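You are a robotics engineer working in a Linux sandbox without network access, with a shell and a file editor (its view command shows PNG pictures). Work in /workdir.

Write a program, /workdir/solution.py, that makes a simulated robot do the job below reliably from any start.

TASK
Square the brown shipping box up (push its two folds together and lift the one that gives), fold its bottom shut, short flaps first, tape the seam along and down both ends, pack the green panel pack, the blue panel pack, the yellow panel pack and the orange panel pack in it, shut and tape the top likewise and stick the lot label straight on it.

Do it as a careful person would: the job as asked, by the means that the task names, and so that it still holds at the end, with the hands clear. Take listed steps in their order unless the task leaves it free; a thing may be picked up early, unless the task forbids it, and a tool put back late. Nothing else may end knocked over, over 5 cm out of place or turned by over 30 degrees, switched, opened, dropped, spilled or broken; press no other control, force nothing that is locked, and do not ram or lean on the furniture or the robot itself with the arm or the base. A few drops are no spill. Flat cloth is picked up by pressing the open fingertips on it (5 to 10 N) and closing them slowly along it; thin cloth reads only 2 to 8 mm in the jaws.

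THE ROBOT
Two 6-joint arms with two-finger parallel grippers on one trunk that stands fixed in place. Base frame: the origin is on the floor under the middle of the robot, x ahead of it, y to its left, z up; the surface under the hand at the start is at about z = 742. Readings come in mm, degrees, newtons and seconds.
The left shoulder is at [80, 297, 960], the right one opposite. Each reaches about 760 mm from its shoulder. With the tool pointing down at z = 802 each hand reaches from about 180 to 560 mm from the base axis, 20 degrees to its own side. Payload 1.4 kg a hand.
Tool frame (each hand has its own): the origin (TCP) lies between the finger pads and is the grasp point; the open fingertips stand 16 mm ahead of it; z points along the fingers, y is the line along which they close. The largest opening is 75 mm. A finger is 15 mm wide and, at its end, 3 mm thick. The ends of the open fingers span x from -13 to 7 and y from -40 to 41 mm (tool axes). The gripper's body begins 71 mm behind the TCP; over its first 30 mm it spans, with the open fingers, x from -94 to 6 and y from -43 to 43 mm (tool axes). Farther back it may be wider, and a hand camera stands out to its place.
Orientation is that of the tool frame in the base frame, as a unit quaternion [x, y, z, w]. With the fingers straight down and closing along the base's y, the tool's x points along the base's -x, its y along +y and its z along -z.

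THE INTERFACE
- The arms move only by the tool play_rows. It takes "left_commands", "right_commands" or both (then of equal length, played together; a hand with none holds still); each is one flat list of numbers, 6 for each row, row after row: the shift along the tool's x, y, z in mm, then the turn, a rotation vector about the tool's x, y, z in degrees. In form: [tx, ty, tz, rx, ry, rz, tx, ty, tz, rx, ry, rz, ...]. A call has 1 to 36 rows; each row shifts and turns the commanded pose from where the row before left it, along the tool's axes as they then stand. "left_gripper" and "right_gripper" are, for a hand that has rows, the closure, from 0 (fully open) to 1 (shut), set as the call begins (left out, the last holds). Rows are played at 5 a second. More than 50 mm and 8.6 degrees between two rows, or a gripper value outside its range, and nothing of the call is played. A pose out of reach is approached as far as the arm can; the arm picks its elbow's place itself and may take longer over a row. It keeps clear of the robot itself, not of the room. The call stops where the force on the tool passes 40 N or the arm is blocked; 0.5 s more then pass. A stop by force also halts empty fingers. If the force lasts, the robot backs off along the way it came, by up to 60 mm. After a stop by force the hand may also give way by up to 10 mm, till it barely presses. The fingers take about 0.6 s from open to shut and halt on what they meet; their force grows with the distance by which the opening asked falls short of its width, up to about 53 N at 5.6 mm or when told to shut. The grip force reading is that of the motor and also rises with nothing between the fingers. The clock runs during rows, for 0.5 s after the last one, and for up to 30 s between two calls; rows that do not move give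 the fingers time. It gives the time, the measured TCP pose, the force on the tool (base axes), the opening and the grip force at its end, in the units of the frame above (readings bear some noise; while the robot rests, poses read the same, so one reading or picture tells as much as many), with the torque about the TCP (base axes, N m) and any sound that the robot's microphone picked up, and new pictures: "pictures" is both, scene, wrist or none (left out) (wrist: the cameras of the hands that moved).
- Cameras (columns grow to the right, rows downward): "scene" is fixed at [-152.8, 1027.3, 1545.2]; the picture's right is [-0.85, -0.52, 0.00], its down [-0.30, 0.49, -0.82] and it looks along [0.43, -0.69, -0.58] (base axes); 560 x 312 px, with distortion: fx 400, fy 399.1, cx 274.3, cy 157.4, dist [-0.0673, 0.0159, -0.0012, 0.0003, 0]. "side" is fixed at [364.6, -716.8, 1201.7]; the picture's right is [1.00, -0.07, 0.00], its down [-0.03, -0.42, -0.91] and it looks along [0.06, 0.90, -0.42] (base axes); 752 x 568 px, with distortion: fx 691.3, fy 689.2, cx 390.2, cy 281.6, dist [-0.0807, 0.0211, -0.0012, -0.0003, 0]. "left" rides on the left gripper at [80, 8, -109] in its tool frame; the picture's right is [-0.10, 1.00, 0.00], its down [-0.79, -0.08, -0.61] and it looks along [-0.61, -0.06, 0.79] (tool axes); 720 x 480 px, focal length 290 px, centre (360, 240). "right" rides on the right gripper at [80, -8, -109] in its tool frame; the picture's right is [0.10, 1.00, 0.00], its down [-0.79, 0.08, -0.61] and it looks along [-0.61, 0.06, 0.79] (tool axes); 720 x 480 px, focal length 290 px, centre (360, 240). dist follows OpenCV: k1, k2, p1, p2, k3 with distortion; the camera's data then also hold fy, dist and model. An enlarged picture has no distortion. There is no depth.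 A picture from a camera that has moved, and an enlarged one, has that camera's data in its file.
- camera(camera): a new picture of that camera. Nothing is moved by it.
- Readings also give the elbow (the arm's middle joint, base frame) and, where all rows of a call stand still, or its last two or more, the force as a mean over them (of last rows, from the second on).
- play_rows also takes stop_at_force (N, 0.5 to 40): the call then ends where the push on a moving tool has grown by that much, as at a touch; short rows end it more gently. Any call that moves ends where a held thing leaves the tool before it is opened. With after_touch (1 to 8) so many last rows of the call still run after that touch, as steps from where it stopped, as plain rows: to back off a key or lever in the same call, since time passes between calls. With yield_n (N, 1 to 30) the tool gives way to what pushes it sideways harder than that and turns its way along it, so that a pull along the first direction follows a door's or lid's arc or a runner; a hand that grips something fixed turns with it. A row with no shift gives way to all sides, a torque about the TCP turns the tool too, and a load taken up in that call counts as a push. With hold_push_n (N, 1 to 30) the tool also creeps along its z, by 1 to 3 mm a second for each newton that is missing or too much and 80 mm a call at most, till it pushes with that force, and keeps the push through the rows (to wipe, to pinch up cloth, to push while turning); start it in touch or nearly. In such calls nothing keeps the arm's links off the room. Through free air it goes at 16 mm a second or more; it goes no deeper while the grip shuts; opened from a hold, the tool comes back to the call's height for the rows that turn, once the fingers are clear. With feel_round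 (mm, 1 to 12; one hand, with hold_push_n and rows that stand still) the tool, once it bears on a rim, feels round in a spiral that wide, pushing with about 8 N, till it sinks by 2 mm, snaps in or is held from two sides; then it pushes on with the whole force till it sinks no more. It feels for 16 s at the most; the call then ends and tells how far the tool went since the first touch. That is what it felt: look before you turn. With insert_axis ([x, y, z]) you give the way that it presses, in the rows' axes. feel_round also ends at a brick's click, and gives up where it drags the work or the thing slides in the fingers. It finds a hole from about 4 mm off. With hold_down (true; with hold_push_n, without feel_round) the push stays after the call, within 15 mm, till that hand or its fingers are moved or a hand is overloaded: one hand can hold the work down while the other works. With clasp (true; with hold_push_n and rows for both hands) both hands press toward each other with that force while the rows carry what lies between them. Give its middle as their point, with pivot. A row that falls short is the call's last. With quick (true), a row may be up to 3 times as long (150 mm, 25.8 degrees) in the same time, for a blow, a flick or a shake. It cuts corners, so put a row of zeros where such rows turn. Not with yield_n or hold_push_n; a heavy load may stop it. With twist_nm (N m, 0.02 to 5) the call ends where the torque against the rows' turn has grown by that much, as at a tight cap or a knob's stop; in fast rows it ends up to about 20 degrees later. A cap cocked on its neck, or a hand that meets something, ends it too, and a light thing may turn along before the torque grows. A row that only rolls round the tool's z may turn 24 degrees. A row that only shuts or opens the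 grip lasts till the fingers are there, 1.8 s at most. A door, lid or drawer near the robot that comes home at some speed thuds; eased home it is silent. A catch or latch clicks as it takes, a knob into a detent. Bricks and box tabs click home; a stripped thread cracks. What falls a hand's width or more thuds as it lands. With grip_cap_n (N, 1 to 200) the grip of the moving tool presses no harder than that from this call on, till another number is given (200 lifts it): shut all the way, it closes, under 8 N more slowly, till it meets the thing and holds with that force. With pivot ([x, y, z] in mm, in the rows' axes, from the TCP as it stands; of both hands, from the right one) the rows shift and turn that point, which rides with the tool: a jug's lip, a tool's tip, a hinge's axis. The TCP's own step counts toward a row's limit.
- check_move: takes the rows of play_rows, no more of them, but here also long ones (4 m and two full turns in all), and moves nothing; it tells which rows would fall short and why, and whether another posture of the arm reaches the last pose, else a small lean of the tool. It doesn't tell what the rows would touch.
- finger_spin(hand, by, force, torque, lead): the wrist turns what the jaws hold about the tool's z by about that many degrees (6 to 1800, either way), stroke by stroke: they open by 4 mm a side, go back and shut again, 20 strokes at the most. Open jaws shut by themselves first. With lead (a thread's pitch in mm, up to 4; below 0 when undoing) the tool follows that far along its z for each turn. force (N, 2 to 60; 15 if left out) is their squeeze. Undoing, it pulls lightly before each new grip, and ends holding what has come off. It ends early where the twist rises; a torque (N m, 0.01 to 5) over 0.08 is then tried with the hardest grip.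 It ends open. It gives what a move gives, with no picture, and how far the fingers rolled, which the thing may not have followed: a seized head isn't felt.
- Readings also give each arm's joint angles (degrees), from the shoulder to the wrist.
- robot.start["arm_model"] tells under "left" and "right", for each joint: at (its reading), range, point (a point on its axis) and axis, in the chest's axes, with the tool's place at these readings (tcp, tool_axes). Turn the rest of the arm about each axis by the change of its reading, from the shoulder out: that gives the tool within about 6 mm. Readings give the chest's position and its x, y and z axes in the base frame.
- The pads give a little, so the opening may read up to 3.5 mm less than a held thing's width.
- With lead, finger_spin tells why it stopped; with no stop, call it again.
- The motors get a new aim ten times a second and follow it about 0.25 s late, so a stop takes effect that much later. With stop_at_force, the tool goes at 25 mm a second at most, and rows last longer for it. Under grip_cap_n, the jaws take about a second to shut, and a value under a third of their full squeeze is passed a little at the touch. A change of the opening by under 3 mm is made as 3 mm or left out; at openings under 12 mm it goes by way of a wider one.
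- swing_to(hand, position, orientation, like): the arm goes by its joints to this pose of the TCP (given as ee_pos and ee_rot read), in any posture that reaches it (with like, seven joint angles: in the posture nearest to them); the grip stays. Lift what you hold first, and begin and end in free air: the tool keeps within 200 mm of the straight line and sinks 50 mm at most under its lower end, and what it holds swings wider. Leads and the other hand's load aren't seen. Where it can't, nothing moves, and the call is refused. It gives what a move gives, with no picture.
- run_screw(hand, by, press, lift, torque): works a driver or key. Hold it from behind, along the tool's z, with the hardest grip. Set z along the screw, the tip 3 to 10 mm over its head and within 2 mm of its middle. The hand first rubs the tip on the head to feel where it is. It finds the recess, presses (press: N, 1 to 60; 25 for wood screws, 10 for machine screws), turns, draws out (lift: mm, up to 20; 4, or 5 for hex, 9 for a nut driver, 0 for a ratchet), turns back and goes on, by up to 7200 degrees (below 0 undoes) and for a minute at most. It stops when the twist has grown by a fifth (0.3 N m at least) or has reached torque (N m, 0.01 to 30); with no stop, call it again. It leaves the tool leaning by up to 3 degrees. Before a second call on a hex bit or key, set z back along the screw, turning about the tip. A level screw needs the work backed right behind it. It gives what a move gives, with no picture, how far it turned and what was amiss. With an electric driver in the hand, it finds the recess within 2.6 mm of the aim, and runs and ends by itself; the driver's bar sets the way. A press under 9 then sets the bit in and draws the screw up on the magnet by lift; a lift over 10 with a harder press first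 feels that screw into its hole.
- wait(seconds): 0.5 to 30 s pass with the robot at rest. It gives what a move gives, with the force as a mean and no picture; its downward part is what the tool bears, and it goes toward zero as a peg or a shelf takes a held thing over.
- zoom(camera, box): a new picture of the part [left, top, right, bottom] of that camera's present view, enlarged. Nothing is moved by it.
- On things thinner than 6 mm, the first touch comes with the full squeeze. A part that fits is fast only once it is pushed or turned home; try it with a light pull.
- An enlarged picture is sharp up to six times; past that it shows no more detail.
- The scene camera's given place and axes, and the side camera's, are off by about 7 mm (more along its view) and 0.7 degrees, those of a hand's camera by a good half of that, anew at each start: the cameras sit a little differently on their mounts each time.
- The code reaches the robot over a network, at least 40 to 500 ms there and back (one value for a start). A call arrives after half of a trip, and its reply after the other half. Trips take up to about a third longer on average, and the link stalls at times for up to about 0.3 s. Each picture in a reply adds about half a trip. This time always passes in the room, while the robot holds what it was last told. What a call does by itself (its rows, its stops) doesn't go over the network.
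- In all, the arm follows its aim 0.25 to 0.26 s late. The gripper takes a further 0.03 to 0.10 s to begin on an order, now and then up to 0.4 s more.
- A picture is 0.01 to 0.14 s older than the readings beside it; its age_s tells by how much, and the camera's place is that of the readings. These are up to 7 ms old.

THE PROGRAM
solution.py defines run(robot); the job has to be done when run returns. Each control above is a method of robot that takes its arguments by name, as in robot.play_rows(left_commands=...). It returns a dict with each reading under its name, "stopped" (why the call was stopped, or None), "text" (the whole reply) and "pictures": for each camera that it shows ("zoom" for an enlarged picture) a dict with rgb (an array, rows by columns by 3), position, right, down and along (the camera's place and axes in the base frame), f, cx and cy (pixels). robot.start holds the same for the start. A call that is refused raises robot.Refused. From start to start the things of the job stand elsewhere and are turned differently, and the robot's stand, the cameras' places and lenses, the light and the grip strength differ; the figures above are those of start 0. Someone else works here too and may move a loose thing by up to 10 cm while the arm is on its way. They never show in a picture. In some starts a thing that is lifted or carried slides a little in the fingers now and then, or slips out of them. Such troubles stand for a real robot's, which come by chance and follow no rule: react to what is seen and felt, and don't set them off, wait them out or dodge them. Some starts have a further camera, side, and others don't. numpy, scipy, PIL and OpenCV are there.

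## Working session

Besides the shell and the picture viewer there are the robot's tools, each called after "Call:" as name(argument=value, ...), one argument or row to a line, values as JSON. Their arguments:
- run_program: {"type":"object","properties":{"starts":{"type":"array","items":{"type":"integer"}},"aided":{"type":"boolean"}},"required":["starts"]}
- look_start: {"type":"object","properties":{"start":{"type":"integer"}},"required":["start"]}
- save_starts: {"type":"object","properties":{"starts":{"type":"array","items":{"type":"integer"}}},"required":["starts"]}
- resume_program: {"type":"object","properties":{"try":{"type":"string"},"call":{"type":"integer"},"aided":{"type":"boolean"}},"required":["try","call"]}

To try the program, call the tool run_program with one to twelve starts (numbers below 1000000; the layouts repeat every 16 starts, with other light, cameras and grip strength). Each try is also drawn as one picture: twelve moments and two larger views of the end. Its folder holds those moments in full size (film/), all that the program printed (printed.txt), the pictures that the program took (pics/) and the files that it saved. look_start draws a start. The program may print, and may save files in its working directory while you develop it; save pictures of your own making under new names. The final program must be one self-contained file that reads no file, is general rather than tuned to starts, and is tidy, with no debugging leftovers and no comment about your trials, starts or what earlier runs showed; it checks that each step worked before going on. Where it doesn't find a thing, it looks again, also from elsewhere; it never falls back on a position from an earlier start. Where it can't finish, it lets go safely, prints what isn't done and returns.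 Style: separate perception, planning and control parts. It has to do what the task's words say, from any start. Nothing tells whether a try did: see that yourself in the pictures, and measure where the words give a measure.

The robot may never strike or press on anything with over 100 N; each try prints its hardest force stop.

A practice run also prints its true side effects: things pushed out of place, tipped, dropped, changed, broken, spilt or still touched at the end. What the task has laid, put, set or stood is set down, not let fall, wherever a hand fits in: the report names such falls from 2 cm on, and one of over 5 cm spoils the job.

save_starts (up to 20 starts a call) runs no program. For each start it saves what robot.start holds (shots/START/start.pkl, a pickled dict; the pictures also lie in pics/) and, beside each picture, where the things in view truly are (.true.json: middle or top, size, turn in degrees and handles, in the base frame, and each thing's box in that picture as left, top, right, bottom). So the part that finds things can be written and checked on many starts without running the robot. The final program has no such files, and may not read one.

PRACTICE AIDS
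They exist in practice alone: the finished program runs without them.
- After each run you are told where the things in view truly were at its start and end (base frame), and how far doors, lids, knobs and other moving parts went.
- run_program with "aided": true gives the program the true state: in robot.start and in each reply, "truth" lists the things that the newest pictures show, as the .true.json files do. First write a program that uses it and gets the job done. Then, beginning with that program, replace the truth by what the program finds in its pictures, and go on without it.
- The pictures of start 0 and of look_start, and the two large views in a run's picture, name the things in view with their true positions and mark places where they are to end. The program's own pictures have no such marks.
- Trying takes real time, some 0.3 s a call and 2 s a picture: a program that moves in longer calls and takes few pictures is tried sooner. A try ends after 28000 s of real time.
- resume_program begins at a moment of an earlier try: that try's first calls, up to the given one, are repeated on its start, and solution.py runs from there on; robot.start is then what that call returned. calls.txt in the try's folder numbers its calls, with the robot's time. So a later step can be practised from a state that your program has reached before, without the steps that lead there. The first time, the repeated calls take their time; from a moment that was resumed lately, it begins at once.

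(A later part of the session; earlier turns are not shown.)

```bash
cd /workdir; cat src/10_geometry.py src/20_arm.py src/30_view.py
```

```text
import itertools
import re

import cv2
import numpy as np
from scipy.spatial.distance import cdist
from scipy.spatial.transform import Rotation

# ======================================================================================
# Geometry (mm and degrees, base frame)
# ======================================================================================

EX, EY, EZ = np.eye(3)
HANDS = ('left', 'right')
SIDE = {'left': 1, 'right': -1}
OTHER = {'left': 'right', 'right': 'left'}
TABLE_Z = 740.0
MAT_Z = 742.0


class Failure(Exception):
    """A step cannot be completed."""


def vec(*values):
    return np.array(values, float)


def unit(v):
    v = np.asarray(v, float)
    return v / np.linalg.norm(v)


def cosd(a):
    return np.cos(np.radians(a))


def sind(a):
    return np.sin(np.radians(a))


def wrap(angle, period=360.0):
    return (angle + period / 2) % period - period / 2


def heading(v):
    return float(np.degrees(np.arctan2(v[1], v[0])))


def level(angle):
    """Horizontal unit vector with this heading."""
    return vec(cosd(angle), sind(angle), 0)


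def skew(v):
    """Cross-product matrix of one vector or of many."""
    v = np.asarray(v, float)
    m = np.zeros(v.shape + (3,))
    m[..., 0, 1], m[..., 0, 2], m[..., 1, 2] = -v[..., 2], v[..., 1], -v[..., 0]
    return m - np.swapaxes(m, -1, -2)


def from_rotvec(v):
    return cv2.Rodrigues(np.radians(np.asarray(v, float)))[0]


def to_rotvec(R):
    return np.degrees(cv2.Rodrigues(np.ascontiguousarray(R))[0].ravel())


def turn(axis, angle):
    return from_rotvec(unit(axis) * angle)


def axes(z, x):
    """Rotation with this z axis and an x axis as near to x as can be."""
    z = unit(z)
    x = unit(np.asarray(x, float) - z * (z @ x))
    return np.column_stack([x, np.cross(z, x), z])


DOWN = axes(-EZ, -EX)


class Pose:
    """A rigid frame; `a @ b` composes frames or maps points."""

    def __init__(self, p=(0, 0, 0), R=np.eye(3)):
        self.p, self.R = np.array(p, float), np.array(R, float)

    def __matmul__(self, other):
        if isinstance(other, Pose):
            return Pose(self.p + self.R @ other.p, self.R @ other.R)
        return np.asarray(other, float) @ self.R.T + self.p

    def inv(self):
        return Pose(-self.R.T @ self.p, self.R.T)

    def moved(self, shift):
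        return Pose(self.p + shift, self.R)

    def turned(self, axis, angle, about):
        R = turn(axis, angle)
        return Pose(about + R @ (self.p - about), R @ self.R)

    def blend(self, other, part):
        return Pose(self.p + (other.p - self.p) * part, self.R @ from_rotvec(to_rotvec(self.R.T @ other.R) * part))

    def gap(self, other):
        """Distance and angle to another frame."""
        return np.linalg.norm(other.p - self.p), np.linalg.norm(to_rotvec(self.R.T @ other.R))


def flat_pose(centre, yaw):
    return Pose(centre, turn(EZ, yaw))


# ======================================================================================
# Arm kinematics
# ======================================================================================

JOINT_RANGE = np.array([[-148, 173], [-88, 118], [2, 175], [-88, 88], [2, 178], [-118, 118]], float)
JOINT_FLEX = vec(0, .05, .03, .4, .6, .2)       # degrees per N m
JOINT_GIVE = vec(.716, .716, .716, 5.73, 5.73, 5.73)       # degrees per N m by which a motor trails its command
JOINT_PLAY = vec(0, 0, 0, .1, .1, .06)          # degrees, taken up by gravity
UPPER_ARM, FOREARM, WRIST_LINK, HAND_LENGTH, HAND_OFFSET = 264.0, np.hypot(60, 245), 74.1, 166.25, 44.0
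CAMERA_MOUNT = {
    'left': Pose((81.2, 9.15, -110.05), axes((-.6092, -.059, .7908), (-.0967, .9953, 0))),
    'right': Pose((80.1, -7.85, -109.2), axes((-.6091, .0602, .7908), (.098, .9952, 0)))}


class Arm:
    """One arm: its nominal kinematics, and how far the real one departs from its readings."""

    def __init__(self, hand):
        self.hand, s = hand, SIDE[hand]
        self.side = s
        self.points = np.array([[60, 300 * s, 919.1], [80, 300 * s, 960], [80, 300 * s, 1224], [20, 300 * s, 1469],
                                [-19.5, 300 * s, 1543.1], [20, 264.8 * s, 1543.1]])
        self.axes = np.array([[0, 0, -s], [0, 1, 0], [0, 1, 0], [0, 1, 0], [-s, 0, 0], [0, 1, 0]], float)
        self.zero_tool = Pose((64, 133.8 * s, 1543.1), axes((0, -s, 0), EX))
        self.errors = np.zeros(15)      # joint offsets (6), base shift (3), camera shift (3), camera turn (3)

    def chain(self, q):
        """Nominal tool pose, and a point on and the direction of each joint's axis."""
        R, t, points, directions = np.eye(3), np.zeros(3), [], []
        for point, axis, angle in zip(self.points, self.axes, q):
            points.append(R @ point + t)
            directions.append(R @ axis)
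            R = R @ from_rotvec(axis * angle)
            t = points[-1] - R @ point
        return Pose(t, R) @ self.zero_tool, np.array(points), np.array(directions)

    def forward(self, q):
        return self.chain(q)[0]

    def inverse(self, pose):
        """Nominal joint angles (elbow up) and the arm's spare length; below 0 is out of reach."""
        s = self.side
        wrist = pose.p - HAND_OFFSET * pose.R[:, 0] - HAND_LENGTH * pose.R[:, 2] - vec(60, 300 * s, 960)
        azimuth = heading(wrist)
        x, _, z = (turn(EZ, -azimuth) @ pose.R).T
        pitch = np.degrees(np.arctan2(z[0], z[2]))
        pitch += 360 * (pitch < -70)
        out = np.hypot(wrist[0], wrist[1]) - 20 - WRIST_LINK * sind(pitch)
        up = wrist[2] - WRIST_LINK * cosd(pitch)
        span = np.hypot(out, up)
        bend = np.arccos(np.clip((span ** 2 - UPPER_ARM ** 2 - FOREARM ** 2) / (2 * UPPER_ARM * FOREARM), -1, 1))
        shoulder = np.degrees(np.arctan2(out, up) - np.arctan2(FOREARM * np.sin(bend), UPPER_ARM + FOREARM * np.cos(bend)))
        elbow = np.degrees(bend + np.arctan2(60, 245))
        x0 = vec(cosd(pitch), 0, -sind(pitch))
        q = vec(-s * azimuth, shoulder, elbow, pitch - shoulder - elbow, np.degrees(np.arccos(np.clip(-s * z[1], -1, 1))),
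                -s * np.degrees(np.arctan2(np.cross(x0, x) @ z, x0 @ x)))
        return q, UPPER_ARM + FOREARM - span

    def bend(self, q):
        """True minus read joint angles: offsets, and flex and play under the arm's own weight."""
        tool, points, directions = self.chain(q)
        wrist = tool @ (-HAND_OFFSET, 0, -HAND_LENGTH)
        centres = np.array([points[0], (points[1] + points[2]) / 2, (points[2] + points[3]) / 2, (points[3] + wrist) / 2,
                            wrist, tool @ (-36, 0, -91)])
        weights = vec(0, 12.2, 8.3, 4.5, 3.4, 4.9)
        lever = np.cumsum((weights[:, None] * centres)[::-1], 0)[::-1] - np.cumsum(weights[::-1])[::-1, None] * points
        torque = (lever[:, 0] * directions[:, 1] - lever[:, 1] * directions[:, 0]) / 1000
        return self.errors[:6] + JOINT_FLEX * torque + JOINT_PLAY * np.tanh(torque / .03)

    def torques(self, q, forces):
        """Joint torques from outside forces, each given as (point in the tool frame, force)."""
        tool, points, directions = self.chain(q)
        return sum(((np.cross(tool @ at - points, force) * directions).sum(1) / 1000 for at, force in forces), np.zeros(6))

    def correction(self, q, torques=0):
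        """The motion that takes anything read on the hand at these angles to its true place."""
        return self.forward(q + self.bend(q) + JOINT_FLEX * torques).moved(self.errors[6:9]) @ self.forward(q).inv()

    def mount(self):
        nominal = CAMERA_MOUNT[self.hand]
        return Pose(nominal.p + self.errors[9:12], from_rotvec(self.errors[12:15]) @ nominal.R)

    def angles_for(self, pose, forces=()):
        """The angles to ask for so that the tool truly has this pose under these forces, and their margin to the limits."""
        true, spare = self.inverse(pose.moved(-self.errors[6:9]))
        q = true - self.bend(true)
        if forces:
            q = q - (JOINT_FLEX + JOINT_GIVE) * self.torques(true, forces)
        return q, min((q - JOINT_RANGE[:, 0]).min(), (JOINT_RANGE[:, 1] - q).min(), spare / 2)

    def pose_at(self, q, forces=()):
        """Where the tool truly comes to rest when these angles are asked for."""
        true = q
        for _ in range(3):
            true = q + self.bend(true) + (JOINT_FLEX + JOINT_GIVE) * self.torques(true, forces)
        return self.forward(true).moved(self.errors[6:9])


# ======================================================================================
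# Perception: pictures
# ======================================================================================


class View:
    """A hand camera's picture, placed where that camera truly was."""

    def __init__(self, picture, arm, q, opening, torques=0):
        self.rgb, self.arm, self.q, self.opening, self.torques = picture['rgb'], arm, q, opening, torques
        self.f, self.centre = picture['f'], vec(picture['cx'], picture['cy']) - .5
        self.read = Pose(picture['position'], axes(picture['along'], picture['right']))
        self.place()

    def place(self):
        """Applies the arm's present calibration."""
        self.tool = self.arm.correction(self.q, self.torques) @ self.read @ CAMERA_MOUNT[self.arm.hand].inv()
        self.pose = self.tool @ self.arm.mount()

    def project(self, points):
        """Pixels and depths of points."""
        d = (np.asarray(points, float) - self.pose.p) @ self.pose.R
        return self.centre + self.f * d[..., :2] / np.maximum(d[..., 2:], 1), d[..., 2]

    def rays(self, pixels):
        xy = (np.asarray(pixels, float) - self.centre) / self.f
        d = np.concatenate([xy, np.ones_like(xy[..., :1])], -1) @ self.pose.R.T
        return d / np.linalg.norm(d, axis=-1, keepdims=True)

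    def on_level(self, pixels, z):
        """Where the pixels' rays meet the level z."""
        d = self.rays(pixels)
        return self.pose.p + d * (z - self.pose.p[2]) / np.minimum(d[..., 2:], -1e-3)

    def clear(self):
        """Mask of the pixels that the hand's own gripper does not cover."""
        mask = np.ones(self.rgb.shape[:2], np.uint8)
        half = self.opening / 2
        parts = [[(x, s * (half + y), z) for x, y, z in
                  ((11, -2, 19), (11, 7, 19), (-14, -2, 19), (-14, 7, 19), (-94, -2, -66), (9, -2, -66), (9, 26, -66), (-94, 26, -66))]
                 for s in (-1, 1)]
        parts.append([(x, y, z) for x in (-96, 10) for y in (-52, 52) for z in (-60, -125)])
        for part in parts:
            pixels = self.project(self.tool @ np.array(part))[0]
            cv2.fillConvexPoly(mask, cv2.convexHull(np.clip(pixels, -9000, 9000).astype(np.int32)), 0)
        return mask

    def sample(self, image, pixels, interpolation=cv2.INTER_LINEAR):
        return cv2.remap(image, pixels.astype(np.float32), None, interpolation)
```

```bash
cd /workdir; cat src/60_clearance.py src/70_control.py
```

```text
# ======================================================================================
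# Planning: clearance and free routes
# ======================================================================================

ROUTE_MARGIN = 22.0


class Block:
    """A box-shaped obstacle."""

    def __init__(self, pose, size):
        self.pose, self.half = pose, np.asarray(size, float) / 2

    def corners(self):
        return self.pose @ (self.half * np.array(list(itertools.product((-1, 1), repeat=3))))


FURNITURE = [Block(Pose((500, 0, TABLE_Z - 100)), (1400, 2400, 200)), Block(Pose((-20, 0, 870)), (300, 860, 60))]


def hand_spheres(opening):
    """The hand as spheres (x, y, z, radius) in the tool frame."""
    layers = ((12, (-9, 3), 4), (2, (-19, -8, 2), 5), (-12, (-31, -15, 0), 7), (-28, (-45, -24, -3), 9),
              (-44, (-60, -42, -23, -5), 11), (-58, (-76, -53, -30, -7), 13))
    fingers = [(x, side * (opening / 2 + .9 * r), z, r) for side in (-1, 1) for z, xs, r in layers for x in xs]
    body = [(x, y, -86, 19) for x in (-78, -55, -33, -10) for y in (-27, 0, 27)] + [(-44, 0, z, 34) for z in (-118, -142, -166)]
    camera = [(x, 0, -114, 10) for x in (10, 26, 42, 58)] + [(82, 0, -112, 22)]
    return np.array(fingers + body + camera, float)


class Body:
    """An arm with its hand, and with what that holds, as spheres."""

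    def __init__(self, arm, opening, load=None):
        self.arm = arm
        self.hand = hand_spheres(opening) if load is None else np.vstack([hand_spheres(opening), load])
        self.radii = np.r_[self.hand[:, 3], [36] * 4, [33] * 7, [45] * 6]

    def centres(self, q):
        tool, points, directions = self.arm.chain(q + self.arm.errors[:6])
        wrist = tool @ (-HAND_OFFSET, 0, -HAND_LENGTH)
        forearm = turn(directions[2], np.degrees(np.arctan2(60, 245))) @ (points[3] - points[2]) * 245 / FOREARM
        return self.arm.errors[6:9] + np.vstack([
            tool @ self.hand[:, :3], wrist + np.outer((50, 72), unit(points[4] - wrist)),
            points[3] + np.outer((-10, 10), directions[3]), points[3] - np.outer(np.linspace(.12, 1, 7), forearm),
            points[1] + np.outer(np.linspace(.25, 1, 6), points[2] - points[1])])

    def spheres(self, q):
        return np.column_stack([self.centres(q), self.radii])


class Space:
    """What a moving arm has to keep clear of: blocks, and spheres of the other arm."""

    def __init__(self, blocks, spheres=None):
        blocks = FURNITURE + list(blocks)
        self.R, self.half = np.array([b.pose.R for b in blocks]), np.array([b.half for b in blocks])[:, None]
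        self.origin = np.array([b.pose.p @ b.pose.R for b in blocks])[:, None]
        self.spheres = spheres

    def gaps(self, spheres):
        """Each sphere's distance to the nearest obstacle."""
        out = np.abs(spheres[:, :3] @ self.R - self.origin) - self.half
        gaps = (np.linalg.norm(np.maximum(out, 0), axis=2) + np.minimum(out.max(2), 0)).min(0)
        if self.spheres is not None:
            gaps = np.minimum(gaps, (cdist(spheres[:, :3], self.spheres[:, :3]) - self.spheres[:, 3]).min(1))
        return gaps - spheres[:, 3]

    def clearance(self, body, q):
        return self.gaps(body.spheres(q)).min()


def find_route(body, space, start, goal):
    """Joint angles to pass, in straight joint moves, so as to get from start to goal untouched."""
    ends = [(s[:, :3], space.gaps(s) - 2) for s in (body.spheres(start), body.spheres(goal))]
    weights = vec(7, 7, 6, 4, 3, 2)       # rough mm per degree

    def free(q):
        spheres = body.spheres(q)
        needs = [gaps + .25 * np.linalg.norm(spheres[:, :3] - centres, axis=1) for centres, gaps in ends]
        return (space.gaps(spheres) >= np.minimum(np.minimum(*needs), ROUTE_MARGIN)).all()

    def passable(a, b):
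        count = int(np.linalg.norm((b - a) * weights) / 14) + 1
        order = np.argsort(np.arange(count) * .618 % 1)[::-1]
        return all(free(a + (b - a) * (k + .5) / count) for k in order)

    def shortened(route):
        if len(route) < 3:
            return route
        skip = next(k for k in range(len(route) - 1, 0, -1) if k == 1 or passable(route[0], route[k]))
        return route[:1] + shortened(route[skip:])

    if passable(start, goal):
        return [goal]
    random = np.random.default_rng(0)
    trees = [[[start]], [[goal]]]
    for attempt in range(2500):
        grown, other = trees[attempt % 2], trees[1 - attempt % 2]
        spread = vec(15, 20, 20, 25, 25, 25) * random.uniform(.2, 1 + attempt / 300)
        aim = np.clip(start + (goal - start) * random.random() + spread * random.normal(size=6), *(JOINT_RANGE + (4, -4)).T)
        branch = min(grown, key=lambda b: np.linalg.norm((b[-1] - aim) * weights))
        new = branch[-1] + (aim - branch[-1]) * min(1, random.uniform(40, 200) / np.linalg.norm((aim - branch[-1]) * weights))
        if not (free(new) and passable(branch[-1], new)):
            continue
        grown.append(branch + [new])
        for meeting in (other[0], min(other, key=lambda b: np.linalg.norm((b[-1] - new) * weights))):
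            if passable(new, meeting[-1]):
                route = grown[-1] + meeting[::-1]
                return shortened(route[::-1] if attempt % 2 else route)[1:]
    raise Failure('no free way for the %s arm' % body.arm.hand)


# ======================================================================================
# Control: moving the hands
# ======================================================================================

ROWS_PER_CALL = 36
FINGERTIP = vec(0, 0, 16)


class Step:
    """A true tool pose, with the force that a point of the tool is to exert there."""

    def __init__(self, pose, push=(0, 0, 0), at=FINGERTIP):
        self.pose, self.push, self.at = pose, np.array(push, float), np.array(at, float)

    def blend(self, other, part):
        at = other.at if not self.push.any() else self.at if not other.push.any() else self.at + (other.at - self.at) * part
        return Step(self.pose.blend(other.pose, part), self.push + (other.push - self.push) * part, at)


class Load:
    """What a hand holds: its weight, and its centre and bulk (spheres) in the tool frame."""

    def __init__(self, weight, centre, spheres):
        self.weight, self.centre, self.spheres = weight, np.array(centre, float), spheres


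class Rig:
    """Moves the hands by their true poses and keeps the latest readings."""

    def __init__(self, robot):
        self.robot, self.reading = robot, robot.start
        self.arms = {hand: Arm(hand) for hand in HANDS}
        self.aim = {hand: self.read_pose(hand) for hand in HANDS}
        self.last = dict.fromkeys(HANDS)
        self.loads = dict.fromkeys(HANDS)

    def read_pose(self, hand):
        return Pose(self.reading[hand + '_ee_pos'], Rotation.from_quat(self.reading[hand + '_ee_rot']).as_matrix())

    def angles(self, hand):
        return np.array(self.reading[hand + '_joint angles'])[[0, 1, 3, 4, 5, 6]]

    def asked(self, hand):
        return self.arms[hand].inverse(self.aim[hand])[0]

    def opening(self, hand):
        return self.reading[hand + '_width']

    def force(self, hand):
        return np.array(self.reading.get(hand + '_mean force') or self.reading[hand + '_force'])

    def torques(self, hand):
        """Outside torques on the joints, from how far the motors trail their command."""
        return np.clip((self.angles(hand) - self.asked(hand)) / JOINT_GIVE, -3, 3)

    def tool(self, hand):
        """Where the tool truly is."""
        return self.arms[hand].correction(self.angles(hand), self.torques(hand)) @ self.read_pose(hand)

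    def weight(self, hand):
        load = self.loads[hand]
        return [(load.centre, -EZ * load.weight)] if load else []

    def target(self, hand):
        """The true pose that the present command stands for."""
        return self.last[hand].pose if self.last[hand] else self.arms[hand].pose_at(self.asked(hand), self.weight(hand))

    def angles_for(self, hand, step):
        step = step if isinstance(step, Step) else Step(step)
        return self.arms[hand].angles_for(step.pose, self.weight(hand) + [(step.at, -step.push)] * bool(step.push.any()))

    def view(self, hand, picture):
        return View(picture, self.arms[hand], self.angles(hand), self.opening(hand), self.torques(hand))

    def look(self, hand):
        return self.view(hand, self.robot.camera(camera=hand)['pictures'][hand])

    def play(self, commands, grips=None, **options):
        """Plays commanded poses, one a row; returns False where the robot stopped short."""
        count = max(map(len, commands.values()))
        commands = {hand: poses + poses[-1:] * (count - len(poses)) for hand, poses in commands.items()}
        for first in range(0, count, ROWS_PER_CALL):
            parts = {hand: [self.aim[hand]] + poses[first:first + ROWS_PER_CALL] for hand, poses in commands.items()}
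            arguments = {hand + '_gripper': float(grip) for hand, grip in (grips or {}).items() if grip is not None}
            for hand, poses in parts.items():
                steps = [a.inv() @ b for a, b in zip(poses, poses[1:])]
                arguments[hand + '_commands'] = [float(x) for step in steps for x in (*step.p, *to_rotvec(step.R))]
            self.reading = self.robot.play_rows(**arguments, **options)
            if self.reading['stopped']:
                self.aim.update({hand: self.aim_after_stop(hand, poses) for hand, poses in parts.items()})
                self.last.update(dict.fromkeys(parts))
                return False
            self.aim.update({hand: poses[-1] for hand, poses in parts.items()})
        return True

    def aim_after_stop(self, hand, poses):
        """A stop leaves the command on the rows' line, as far along as the tool got."""
        named = re.search(r'row (\d+)', self.reading['stopped'])
        last = min(int(named.group(1)), len(poses) - 1) if named else len(poses) - 1
        first = max(last - 3, 0) if named else 0
        line = [poses[i].blend(poses[i + 1], part) for i in range(first, last) for part in np.linspace(0, 1, 11)]
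        now = self.read_pose(hand)
        return min(line[::-1] or poses[:1], key=lambda pose: np.hypot(*(pose.gap(now) * vec(1, 3))))

    def follow(self, paths, grips=None, step=30, spin=6, rest=0, **options):
        """Leads the hands through their waypoints together, `step` mm and `spin` degrees a row at most."""
        at = {hand: self.last[hand] or Step(self.target(hand)) for hand in paths}
        drift = {hand: self.asked(hand) - self.angles_for(hand, at[hand])[0] for hand in paths}
        commands = {hand: [] for hand in paths}
        for i in range(max(map(len, paths.values()))):
            to = {hand: path[min(i, len(path) - 1)] for hand, path in paths.items()}
            to = {hand: goal if isinstance(goal, Step) else Step(goal) for hand, goal in to.items()}
            count = 1
            for hand in paths:
                now, then = (commands[hand] or [self.aim[hand]])[-1], self.arms[hand].forward(self.angles_for(hand, to[hand])[0])
                count = max(count, int(np.ceil(np.max(now.gap(then) / vec(step, spin)))))
            for hand in paths:
                for part in np.arange(1, count + 1) / count:
                    q = self.angles_for(hand, at[hand].blend(to[hand], part))[0] + drift[hand] * (1 - part) * (i == 0)
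                    commands[hand].append(self.arms[hand].forward(q))
            at = to
        self.last.update(at)
        return self.play({hand: poses + poses[-1:] * rest for hand, poses in commands.items()}, grips, **options)

    def move(self, hand, *waypoints, grip=None, **options):
        return self.follow({hand: waypoints}, {hand: grip}, **options)

    def shift(self, hand, by, **options):
        return self.move(hand, self.target(hand).moved(by), **options)

    def grip(self, hand, closure, rows=3, **options):
        return self.play({hand: [self.aim[hand]] * rows}, {hand: closure}, **options)

    def sweep(self, routes, grips=None, pace=1.0, **options):
        """Leads the arms by their joints through lists of joint angles."""
        commands = {}
        for hand, route in routes.items():
            arm = self.arms[hand]
            commands[hand], at, self.last[hand] = [], self.asked(hand), None
            for q in route:
                probe = [arm.forward(at + (q - at) * part) for part in np.linspace(0, 1, 21)]
                count = int(np.ceil(max(1, 20 * np.max([a.gap(b) / vec(42, 8) / pace for a, b in zip(probe, probe[1:])]))))
                commands[hand] += [arm.forward(at + (q - at) * (k + 1) / count) for k in range(count)]
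                commands[hand] += commands[hand][-1:] * (q is not route[-1])
                at = q
        return self.play(commands, grips, **options)

    def body(self, hand, opening=None):
        return Body(self.arms[hand], self.opening(hand) if opening is None else opening, self.loads[hand] and self.loads[hand].spheres)

    def space(self, hand, blocks):
        """What this hand has to keep clear of: the blocks and the other arm."""
        other = OTHER[hand]
        return Space(blocks, self.body(other).spheres(self.angles(other)))

    def travel(self, hand, pose, blocks, grip=None, pace=1.0):
        """Takes a hand through free air to a pose."""
        arm = self.arms[hand]
        opening = max(self.opening(hand), 0 if grip is None else 75 * (1 - grip))
        start = arm.angles_for(self.target(hand))[0]
        route = find_route(self.body(hand, opening), self.space(hand, blocks), start, arm.angles_for(pose)[0])
        return self.sweep({hand: [q - JOINT_GIVE * arm.torques(q, self.weight(hand)) for q in route[:-1]]
                           + [self.angles_for(hand, pose)[0]]}, {hand: grip}, pace)

    def settle(self, goals, tolerance=1.0, tries=3):
        """Nudges resting hands until they are truly at their goals."""
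        for _ in range(tries):
            off = {hand: goal for hand, goal in goals.items() if np.max(self.tool(hand).gap(goal) / vec(1, .7)) > tolerance}
            if not off:
                break
            nudged = {}
            for hand, goal in off.items():
                tool, target = self.tool(hand), self.target(hand)
                nudged[hand] = [Pose(target.p + goal.p - tool.p, goal.R @ tool.R.T @ target.R)]
            self.follow(nudged)
```

```bash
cd /workdir; cat dev/harness.py; cat build.py
```

```text
# ---------------------------------------------------------------- development harness
import pickle, time, traceback
np.set_printoptions(precision=1, suppress=True, linewidth=200)
KNOWN={0:{'left':[0.41,-0.23,-0.07,-4.66,1.24,-3.95,-18.8,-5.4,1.0,-1.3,-5.22,1.44,-0.39,0.32,0.19],
          'right':[0.46,-0.13,-0.35,3.17,1.71,-2.48,10.6,2.4,-3.6,3.74,-1.21,0.7,0.34,0.01,0]}}
class Spy:
    def __init__(s,robot):
        s.r=robot; s.start=robot.start; s.n=0; s.log=[]; s.truth={}; s.cams={}; s.mem={}; s.rig=None; s.pics=True
        if RESUME: s.n=RESUME['n']; s.truth=RESUME['truth']; s.mem=pickle.loads(RESUME['mem'])
        s.note(robot.start,'start',{})
    def note(s,r,what,kw):
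        for t in r.get('truth') or []: s.truth[t['name'].replace('brown shipping ','')]=t
        s.cams.update(r.get('pictures') or {})
        e={k:v for k,v in r.items() if k!='truth'}; e.update(n=s.n,what=what,truth=dict(s.truth),args={k:v for k,v in kw.items() if 'commands' not in k})
        if not s.pics: e.pop('pictures',None)
        s.log.append(e)
    def snap(s):
        if s.rig:
            g=s.rig; s.log[-1].update(aim={h:(p.p,p.R) for h,p in g.aim.items()},errors={h:a.errors.copy() for h,a in g.arms.items()},
                read={k:v for k,v in g.reading.items() if k not in('pictures','truth')},mem=pickle.dumps(s.mem),
                extra=({h:l and (l.pose.p,l.pose.R,l.push,l.at) for h,l in g.last.items()},{h:l and (l.weight,l.centre,l.spheres) for h,l in g.loads.items()}))
    def __getattr__(s,name):
        def f(**kw):
            s.snap(); r=getattr(s.r,name)(**kw); s.n+=1; s.note(r,name,kw)
            if r.get('stopped'): print('  STOP',s.n,r['stopped'][:110])
            m=re.search(r'[^.\n]*\b(sound|heard|click|thud|crack|rasp|tear)[^.\n]*',r.get('text',''),re.I)
            if m: print('  SOUND',s.n,m.group(0)[:120])
            return r
        return f
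    def save(s): s.snap(); pickle.dump(s.log,open('log.pkl','wb'))
class Dev(Rig):
    def __init__(s,spy):
        if RESUME: spy.start=RESUME['read']
        Rig.__init__(s,spy); spy.rig=s; s.T=spy.truth; s.mem=spy.mem
        if RESUME:
            s.aim={h:Pose(*p) for h,p in RESUME['aim'].items()}
            for h in HANDS: s.arms[h].errors=np.array(RESUME['errors'][h])
            if RESUME.get('extra'):
                s.last={h:l and Step(Pose(*l[:2]),*l[2:]) for h,l in RESUME['extra'][0].items()}; s.loads={h:l and Load(*l) for h,l in RESUME['extra'][1].items()}
    def known(s,k=0):
        for h in HANDS: s.arms[h].errors=np.array(KNOWN[k][h],float)
    def play(s,commands,grips=None,**o):
        for h,ps in commands.items():
            qs=[s.arms[h].inverse(p) for p in ps]
            ms=[min((q-JOINT_RANGE[:,0]).min(),(JOINT_RANGE[:,1]-q).min(),sp/2) for q,sp in qs]; k=int(np.argmin(ms))
            if ms[k]<0: print('  UNREACH',h,k,len(ps),ps[k].p,qs[k][0],round(ms[k],1))
            if ms[k]<-4 and type(s.robot.r).__name__!='Mock': raise Failure('unreachable')
        return Rig.play(s,commands,grips,**o)
    def jump(s,grips=None,**routes):
        return s.sweep({h:[s.angles_for(h,p)[0] for p in (r if isinstance(r,(list,tuple)) else [r])] for h,r in routes.items()},grips)
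    def cam(s,c='side'): return s.robot.camera(camera=c)['pictures'][c]
    def zoom_at(s,c,p,half):
        if c in HANDS:
            v=s.look(c); (u,w),z=v.project(p); cam=s.robot.cams[c]
        else:
            cam=s.robot.cams[c] if c in s.robot.cams else s.cam(c)
            d=np.asarray(p,float)-cam['position']; z=d@cam['along']; u,w=cam['cx']+cam['f']*(d@cam['right'])/z,cam['cy']+cam['f']*(d@cam['down'])/z
        r=cam['f']*half/z; H,W=cam['rgb'].shape[:2]; h=r*H/W
        return s.robot.zoom(camera=c,box=[int(x) for x in(max(0,u-r),max(0,w-h),min(W,u+r),min(H,w+h))])
    def show(s,tag='',hands=HANDS):
        o=f'[{s.robot.n}] t={s.reading["time"]} {tag}'
        for h in hands: o+=f' | {h[0]} {s.tool(h).p} lag{s.target(h).p-s.tool(h).p} F{s.force(h)} w{s.opening(h)}'
        print(o)
    def state(s,tag=''):
        short=lambda k:''.join(w[0].upper() if w in('top','bottom') else w[0] for w in k.split()[1:] if w!='flap')
        b=s.T['box']
        print(f'   [{s.robot.n}]',tag,' '.join(f"{short(k)}{t['now']:.0f}" for k,t in sorted(s.T.items(),key=lambda kt:short(kt[0])[::-1]) if 'now' in t and k.startswith('box')),b['centre'],b['yaw'],b['tilt'])
    def blocks(s,*skip):
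        out=[Block(Pose((s.mem.get('card',640)+95,100,885),turn(EY,31)),(12,460,340))]
        for k,t in s.T.items():
            if k.startswith('box') or 'size' not in t or 'centre' not in t or any(w in k for w in skip): continue
            out.append(Block(flat_pose(t['centre'],t['yaw']),t['size']))
        return out
    def flat(s):
        t=s.T['box']; return flat_pose((*t['centre'][:2],742),t['yaw'])
def tip(p,R,off=(0,0,16)): return Pose(np.asarray(p,float)-R@np.array(off,float),R)
def lean(toward,angle,x):
    """tool pointing down, its tip leaning toward `toward` by angle"""
    return axes(-EZ*cosd(angle)+unit(toward)*sind(angle),x)
def run(robot):
    spy=Spy(robot)
    try: main(Dev(spy))
    except Exception as e: print('EXC',repr(e),[f'{f.name}:{f.lineno}' for f in traceback.extract_tb(e.__traceback__)][-5:])
    finally: spy.save()
def clasp(h,C,f,pitch,al=30,half=110,sg=1):
    a=np.cross(EZ,f); n=-SIDE[h]*a; d=f*sind(pitch)+EZ*cosd(pitch)
    return tip(C-n*half,axes(n*cosd(al)+d*sind(al),sg*d),(-10 if sg>0 else 5,0,16))
def both(fn): return {h:fn(h) for h in HANDS}
def calibrate(g):
    unknown=[Block(Pose((615,0,885),turn(EY,31)),(12,1460,340)),Block(Pose((500,0,790)),(700,1400,100))]
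    P=np.array(CALIBRATION_POSTURES,float); views=[]
    for h in sorted(HANDS,key=lambda h:-SIDE[h]*g.tool(h).p[1]): g.travel(h,g.arms[h].forward(P[0]),unknown,grip=0)
    for q in P:
        g.sweep({h:[q] for h in HANDS}); g.play({h:[g.aim[h]] for h in HANDS},pictures='wrist')
        views+=[View(g.reading['pictures'][h],g.arms[h],g.angles(h),75) for h in HANDS]
    t=time.process_time(); pts,ok=calibrate_arms(g.arms,views)
    print('cal',ok,len(pts),round(time.process_time()-t,1))
    for h in HANDS: print(h,np.round(g.arms[h].errors,2).tolist())
    return pts
def gun_pose(t): return flat_pose(t['handles'][0],t['yaw'])
def gun_work(contact,travel,phi):
    """gun frame with the roller centre at `contact`, nose down and swung by phi toward the travel"""
    t=unit(travel); X=-EZ*cosd(phi)+t*sind(phi); Y=-t*cosd(phi)-EZ*sind(phi)
    R=np.column_stack([X,Y,np.cross(X,Y)]); return Pose(np.asarray(contact,float)-R@vec(231,-32,0),R)
def gunrep(g,tag,held):
    t=g.T.get('red tape gun',dict(centre=0,yaw=0,tilt=0)); G=g.tool('right')@held.inv()
    print(f'   [{g.robot.n}]',tag,'gun',t['centre'],t['yaw'],t['tilt'],t.get('handles'),'expected',G@(93,18,0),G.p,[k for k in g.T if 'tape' in k and 'gun' not in k])
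def gun_load(held):
    sp=np.array([(x,0,0,18) for x in(-35,-5,25,55)]+[(131+30*cosd(a),26+30*sind(a),z,24) for a in range(0,360,60) for z in(-8,8)]+[(x,y,z,16) for x,y in((200,-10),(232,-28)) for z in(-16,0,16)],float)
    sp[:,:3]=held.inv()@sp[:,:3]
    return Load(4.4,held.inv()@(102,15,-2),sp)
def cl(h,C,f,pitch,half,F,al,sg=1):
    n=-SIDE[h]*np.cross(EZ,f); d=f*sind(pitch)+EZ*cosd(pitch); at=vec(-8 if sg>0 else 5,0,16)
    return Step(tip(C-n*half,axes(n*cosd(al)+d*sind(al),sg*d),at),n*F,at)
def stand(g):
    """standing box from the truth: origin on the mat under its middle, x = u (right), y = v (far)"""
    t=g.T['box']; c=np.array(t['centre']); u=level(t['yaw']); u*=-np.sign(u[1]); v=np.cross(EZ,u)
    side=1 if t['centre'][2]>830 else -1
    return flat_pose((*(c+side*76.5*v)[:2],742),heading(u))
def truebox(g,expect=None):
    if expect is not None and type(g.robot.r).__name__=='Mock': return expect
    g.cam(); T=g.T; c=(np.array(T['box left wall']['centre'])+T['box right wall']['centre'])/2
    u=level(T['box']['yaw']); u*=-np.sign(u[1]); return flat_pose((c[0],c[1],c[2]+51),heading(u))
def straddle(B,h,a,theta=0,p=17,r=45,dz=0,F=0,lam=70,w=30):
    """inner fingertip on the short flap at angle a, fingers astride the far long flap, rolled by theta"""
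    u,v=B.R[:,0],B.R[:,1]; n=SIDE[h]*u
    R=turn(u,theta)@lean(n,lam,-n); at=vec(5,-np.sign(R[:,1]@turn(u,theta)@v)*(w/2+1.5),16)
    P=B.p-n*111.5+v*(76.5-p)+EZ*(dz-4)+r*(EZ*cosd(a)+n*sind(a))+2*(EZ*sind(a)-n*cosd(a))
    return Step(tip(P,R,at),F*(n*cosd(a)-EZ*sind(a)),at)
def longflap(B,h,a,r=58,F=0,s=0):
    u,v=B.R[:,0],B.R[:,1]; n=SIDE[h]*u; w=-SIDE[h]*v; at=vec(5,0,16); m=w*cosd(a)-EZ*sind(a)
    return Step(tip(B.p-w*76.5-n*s+r*(EZ*cosd(a)+w*sind(a))-m*(2+5*cosd(a)),lean(n,52,-n),at),F*m,at)
def shortflap(B,h,a,r=45,F=0,ln=None,v0=0):
    u,v=B.R[:,0],B.R[:,1]; n=SIDE[h]*u; at=vec(5,0,16); m=n*cosd(a)-EZ*sind(a)
    ln=np.interp(a,(0,90,130,165),(55,35,22,10)) if ln is None else ln
    return Step(tip(B.p-n*111.5-EZ*4+v*v0+r*(EZ*cosd(a)+n*sind(a))-m*2,lean(n,ln,-n),at),F*m,at)
HELD=Pose((45,-1,0),turn(EZ,180)@DOWN); ROLLER=HELD.inv()@vec(231,-32,0)
def fetch_gun(g,box,G=flat_pose((361,-359,769),6)):
    held=Pose((15,-1,0),DOWN)
    g.travel('right',(G@held).moved(EZ*80),g.blocks()+[box],grip=0)
    g.move('right',G@held,step=15); g.settle({'right':G@held}); g.grip('right',1); g.loads['right']=gun_load(held)
    g.shift('right',EZ*50,step=8)
    G=flat_pose((330,-540,769),45)
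    g.move('right',(G@held).moved(EZ*50),step=20); g.move('right',(G@held).moved(EZ*1),step=8); g.loads['right']=None; g.shift('right',EZ*0); g.grip('right',.3); g.shift('right',EZ*90); g.look('right')
    G=gun_pose(g.T['red tape gun']) if 'red tape gun' in g.T else G; held=HELD
    g.travel('right',(G@held).moved(EZ*80),g.blocks()+[box],grip=0)
    g.move('right',G@held,step=15); g.settle({'right':G@held}); g.grip('right',1); g.loads['right']=gun_load(held)
    g.shift('right',EZ*50,step=8); g.shift('right',EZ*130,step=15); g.look('right'); gunrep(g,'lifted',held)
def holdflaps(B,s,dz=0,F=0,ln=15):
    u=B.R[:,0]; at=vec(0,0,16)
    return Step(tip(B.p+u*s+EZ*(dz+2),lean(u,ln,-u),at),-EZ*F,at)
def taperep(g,B,tag,half=110):
    T=g.tool('right'); G=T@HELD.inv(); r=B.inv()@(T@ROLLER); t=-B.R[:,0]
    g.zoom_at('side',T@ROLLER,half)
    print(f'[{g.robot.n}]',tag,'roller',r,'phi',round(np.degrees(np.arcsin(G.R[:,0]@t)),1),'F',g.force('right'),g.force('left'),[(k,t) for k,t in g.T.items() if 'tape' in k and 'gun' not in k]); g.state()
def gunstep(B,s,z,phi,push=(0,0,0)): return Step(gun_work(B@(s,0,z),-B.R[:,0],phi)@HELD,B.R@vec(*push),ROLLER)
def cage(B,h,out=0,F=0,z=-30,ln=48,w=50):
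    s=SIDE[h]; d=B.R@unit((s,-s,0)); at=vec(-13,0,16)
    return Step(tip(B@(-s*113,s*78,z)+d*(w/2-out),lean(d,ln,-d),at),d*F,at)
def pblend(A,B,k): return [A.blend(B,x) for x in np.arange(1,k+1)/k]
def sidehold(B,s,dz=0,F=0,w=52,ln=55,yaw=0):
    d=turn(EZ,yaw)@-B.R[:,1]; at=vec(5,0,16)
    return Step(tip(B@(s,w,2+dz),lean(d,ln,-d),at),-EZ*F,at)
TIP_CORNERS=np.array([(x,y,16) for x in(-11,5) for y in(-2.5,2.5)],float)
def touch(point,n,R,F=0,out=0):
    at=TIP_CORNERS[np.argmax(TIP_CORNERS@(n@R))]; mid=vec(-3,0,16)
    return Step(tip(point-n*(out+(at-mid)@(n@R)),R,mid),n*F,mid)
def rate(g,h,steps,blocks,touched=None,opening=0,floor=-99,spheres=None):
    body=g.body(h,opening); space=Space(blocks,spheres); score=30
    for k,st in enumerate(steps):
        score=min(score,3*g.angles_for(h,st)[1])
        if score<=floor: break
        sp=body.spheres(g.arms[h].angles_for(st.pose)[0]); gaps=space.gaps(sp)
        if touched: gaps=np.minimum(gaps,Space([touched[k]]).gaps(sp)+np.maximum(0,25-.3*np.linalg.norm(sp[:,:3]-st.pose@st.at,axis=1)))
        score=min(score,gaps.min())
    return score
def best(options,rating):
    top,choice=-999,None
    for o in options:
        r=rating(o,top)
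        if r>top: top,choice=r,o
    return choice,top
def attitudes(n):
    side=np.cross(EZ,n)
    return [axes(-EZ+n*np.tan(np.radians(a))+side*np.tan(np.radians(b)),turn(EZ,c)@-n) for a in(50,35,20) for b in(0,20,-20,35,-35,50,-50) for c in(0,45,-45,90,-90,135,-135,180)]
def turn_box(g,B,yaw,top=55):
    d=wrap(yaw-heading(B.R[:,0]),180); way=np.sign(d); P=[B.turned(EZ,d*k,B.p) for k in np.linspace(0,1,7)]
    solid=[Block(Pose(p.p-EZ*50,p.R),(226,156,100)) for p in P]; paths={}
    for h in HANDS:
        s=SIDE[h]; T=lambda p,R,F=0,out=0:touch(p@(-s*113,-s*way*55,-25),s*p.R[:,0],R,F,out)
        R,sc=best(attitudes(s*P[3].R[:,0]),lambda R,f:rate(g,h,[T(p,R) for p in P[::3]],g.blocks(),solid[::3],floor=f)); print(h,round(sc),R[:,2]*10,R[:,0]*10)
        g.travel(h,T(B,R,0,40).pose,g.blocks()+[Block(Pose(B.p+EZ*(top/2-50),B.R),(230,160,100+top))],grip=1)
        paths[h]=[T(B,R)]+[T(p,R,1.5) for p in P]+[T(P[-1],R),T(P[-1],R,0,40)]
    g.follow(paths,step=12)
def park_gun(g,box,G=flat_pose((330,-540,769),45)):
    g.travel('right',(G@HELD).moved(EZ*70),g.blocks('gun')+[box])
    g.move('right',(G@HELD).moved(EZ*1),step=8); g.loads['right']=None; g.shift('right',EZ*0); g.grip('right',.3); g.shift('right',EZ*90); g.look('right')
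    print('gun',g.T['red tape gun'])
def roll_path(C,f,x1,y1,p0,way,dims,off,lift=15):
    """dims = (near, far, below, above) extents about C; off = (along f, up) clasp offset"""
    corners=np.array([(a,b) for a in(-dims[0],dims[1]) for b in(-dims[2],dims[3])],float)
    def at(th,lift=lift,half=113,F=6,al=14):
        t=way*th; drop=-(corners[:,1]*cosd(t)-corners[:,0]*sind(t)).min()
        c=vec(C[0]+(x1-C[0])*th/90,C[1]+(y1-C[1])*th/90,742+drop+lift)+off[0]*(f*cosd(t)-EZ*sind(t))+off[1]*(EZ*cosd(t)+f*sind(t))
        return both(lambda h:cl(h,c,f,p0+t,half,F,al))
    return at
def pin(h,C,f,pitch,spin,half=113,F=0,al=13):
    """closed fingertip on the end wall; `spin` is the direction of the tool's x about the box's long axis, as a pitch"""
    n=-SIDE[h]*np.cross(EZ,f); D=lambda p:f*sind(p)+EZ*cosd(p)
    return touch(C-n*half,n,axes(n*cosd(al)+D(pitch)*sind(al),D(spin)),F)
def upright(g,expect=None):
    """upright box, frame at the rim"""
    return truebox(g,expect)
def pack_load():
    return Load(.8,(0,0,16),np.array([(x,y,z,14) for x in(-28,0,28) for y in(-10,10) for z in(10,23)],float))
def slide(g,B,to,z=-28):
    box=Block(Pose(B.p-EZ*25,B.R),(230,160,160)); P=[B.blend(to,k) for k in np.linspace(0,1,5)]; paths={}
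    for h in HANDS:
        T=lambda p,o,half=113,F=0:pin(h,p.p+EZ*z,p.R[:,1],*o,half,F,14)
        o,sc=best([(p,s) for p in range(130,221,15) for s in range(-180,180,30)],lambda o,f:rate(g,h,[T(P[0],o,135),T(P[0],o,113,6),T(P[-1],o,113,6),T(P[-1],o,135)],g.blocks('pack'),floor=f)); print(h,o,round(sc))
        g.travel(h,T(B,o,135).pose,g.blocks('pack')+[box],grip=1)
        paths[h]=[T(B,o)]+[T(p,o,113,6) for p in P]+[T(to,o),T(to,o,135)]
    g.follow(paths,step=8)
def tape(g,B,skip='gun'):
    W=lambda *a:gunstep(B,*a); H=lambda *a:holdflaps(B,-60,*a,30); blocks=g.blocks('gun',skip)
    def rep(tag):
        G=g.tool('right')@HELD.inv(); r=B.inv()@(g.tool('right')@ROLLER)
        print(f'[{g.robot.n}]',tag,'roller',r,'phi',round(np.degrees(np.arcsin(-G.R[:,0]@B.R[:,0])),1),'F',g.force('right')@B.R,g.force('left')@B.R)
    shut=Block(Pose(B.p-EZ*88,B.R),(226,156,176))
    swept=np.vstack([g.body('right').spheres(g.arms['right'].angles_for(W(*a).pose)[0]) for a in ((45,14,5),(0,14,-5),(-30,14,-12),(-60,14,-20),(-108,14,-38),(-125,-48,-48),(-150,60,-20))])
    S=lambda o,F=0,out=0:touch(B@(o[0],56,1.5),-EZ,o[1],F,out)
    o,sc=best([(s,R) for s in(0,40,-40) for R in attitudes(-B.R[:,1])+attitudes(B.R[:,0])],lambda o,f:rate(g,'left',[S(o,10),S(o,0,25)],blocks,[shut]*2,floor=f,spheres=swept)); print('left',sc,o[0],o[1][:,2]*10,o[1][:,0]*10)
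    g.move('left',H(45,0),H(30,11),H(0,11),step=8,rest=2); g.grip('left',.6); g.cam(); g.state('held')
    g.travel('right',W(150,-55,10).pose,blocks+[shut])
    g.move('right',W(125,-55,10),W(125,-55,10,(-5.5,0,0)),step=8,rest=2); rep('press')
    g.move('right',W(125,-12,10,(-5.5,0,0)),W(125,-12,10),step=8); rep('up')
    g.move('right',W(126,10,10),W(118,17,10),W(102,14,10),W(102,14,10,(0,0,-6.5)),step=8,rest=1); rep('corner')
    g.move('right',W(45,14,5,(0,0,-6.5)),step=8,rest=1); rep('top'); g.cam(); g.state()
    g.move('left',H(0,0),H(30,0),step=12)
    g.travel('left',S(o,0,25).pose,blocks+[shut],grip=1); g.move('left',S(o),S(o,14),step=8)
    g.move('right',W(0,14,-5,(0,0,-6.5)),W(-60,14,-20,(0,0,-6.5)),W(-101,14,-38,(0,0,-6.5)),W(-101,14,-38),step=8); rep('end'); g.cam(); g.state()
    g.move('right',W(-118,16,-44),W(-128,6,-48),W(-125,-12,-48),W(-125,-12,-48,(5.5,0,0)),step=8,rest=1); rep('edge')
    g.move('right',W(-125,-55,-48,(5.5,0,0)),step=8,rest=1); rep('down'); g.cam(); g.state()
    for phi in (-40,-34,-28,-22):
        g.move('right',W(-125,-55,phi,(4,0,0)),step=8,rest=1); rep('cut')
        if 'snap' in g.reading['text']: break
    g.move('right',W(-125,-55,phi),W(-150,-50,-35),step=8,rest=1); rep('away')
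    g.move('right',W(-150,60,-20),step=12); g.move('left',S(o),S(o,0,40),step=12)
    g.travel('left',Pose((300,420,960),DOWN),blocks+[shut]); g.zoom_at('scene',B@(-60,0,-20),220); g.zoom_at('side',B@(0,0,0),170); g.state()
def attitudes2(n):
    side=np.cross(EZ,n)
    return [axes(-EZ+n*np.tan(np.radians(a))+side*np.tan(np.radians(b)),turn(EZ,c)@-n) for a in(45,30,10) for b in(0,25,-25,45,-45) for c in(0,45,-45,90,-90,135,-135,180)]
def turn_box(g,B,to,top=55,F=1.0,skip='-'):
    way=np.sign(wrap(heading(to.R[:,0])-heading(B.R[:,0]),180)); P=[B.blend(to,k) for k in np.linspace(0,1,7)]
    solid=[Block(Pose(p.p-EZ*50,p.R),(226,156,100)) for p in P]; paths={}; blocks=g.blocks(skip)
    for h in HANDS:
        s=SIDE[h]; T=lambda p,R,F=0,out=0:touch(p@(-s*80,s*way*78,-25),-s*way*p.R[:,1],R,F,out)
        R,sc=best(attitudes2(-s*way*P[3].R[:,1]),lambda R,f:rate(g,h,[T(p,R) for p in P[::3]],blocks,solid[::3],floor=f)); print(h,round(sc),R[:,2]*10,R[:,0]*10)
        g.travel(h,T(B,R,0,25).pose,blocks+[Block(Pose(B.p+EZ*(top/2-50),B.R),(230,160,100+top))],grip=1)
        paths[h]=[T(B,R)]+[T(p,R,F) for p in P]+[T(P[-1],R),T(P[-1],R,0,25)]
    g.follow(paths,step=12)
#!/usr/bin/env python3
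# build.py [RUNNO[_start]:CALL] files...   -> solution.py = src/* + dev/harness.py + files, with the state of that moment embedded
import sys,glob,pickle,os
a=sys.argv[1:]; head='RESUME=None\n'
if ':' in a[0]:
    run,call=a.pop(0).split(':'); run,_,st=run.partition('_'); d=glob.glob(f'/workdir/runs/{int(run):03d}_start{st or "*"}')[0]
    log=pickle.load(open(d+'/log.pkl','rb')); e=[x for x in log if x['n']==int(call)][0]
    head='import pickle\nRESUME=pickle.loads(%r)\n'%pickle.dumps({k:e.get(k) for k in('n','aim','errors','read','mem','truth','extra')})
    print('resume',os.path.basename(d),call,e['what'])
src=sorted(glob.glob('/workdir/src/*.py'))
open('/workdir/solution.py','w').write(head+''.join(open(f).read() for f in src+['/workdir/dev/harness.py']+a))
compile(open('/workdir/solution.py').read(),'solution.py','exec')
```

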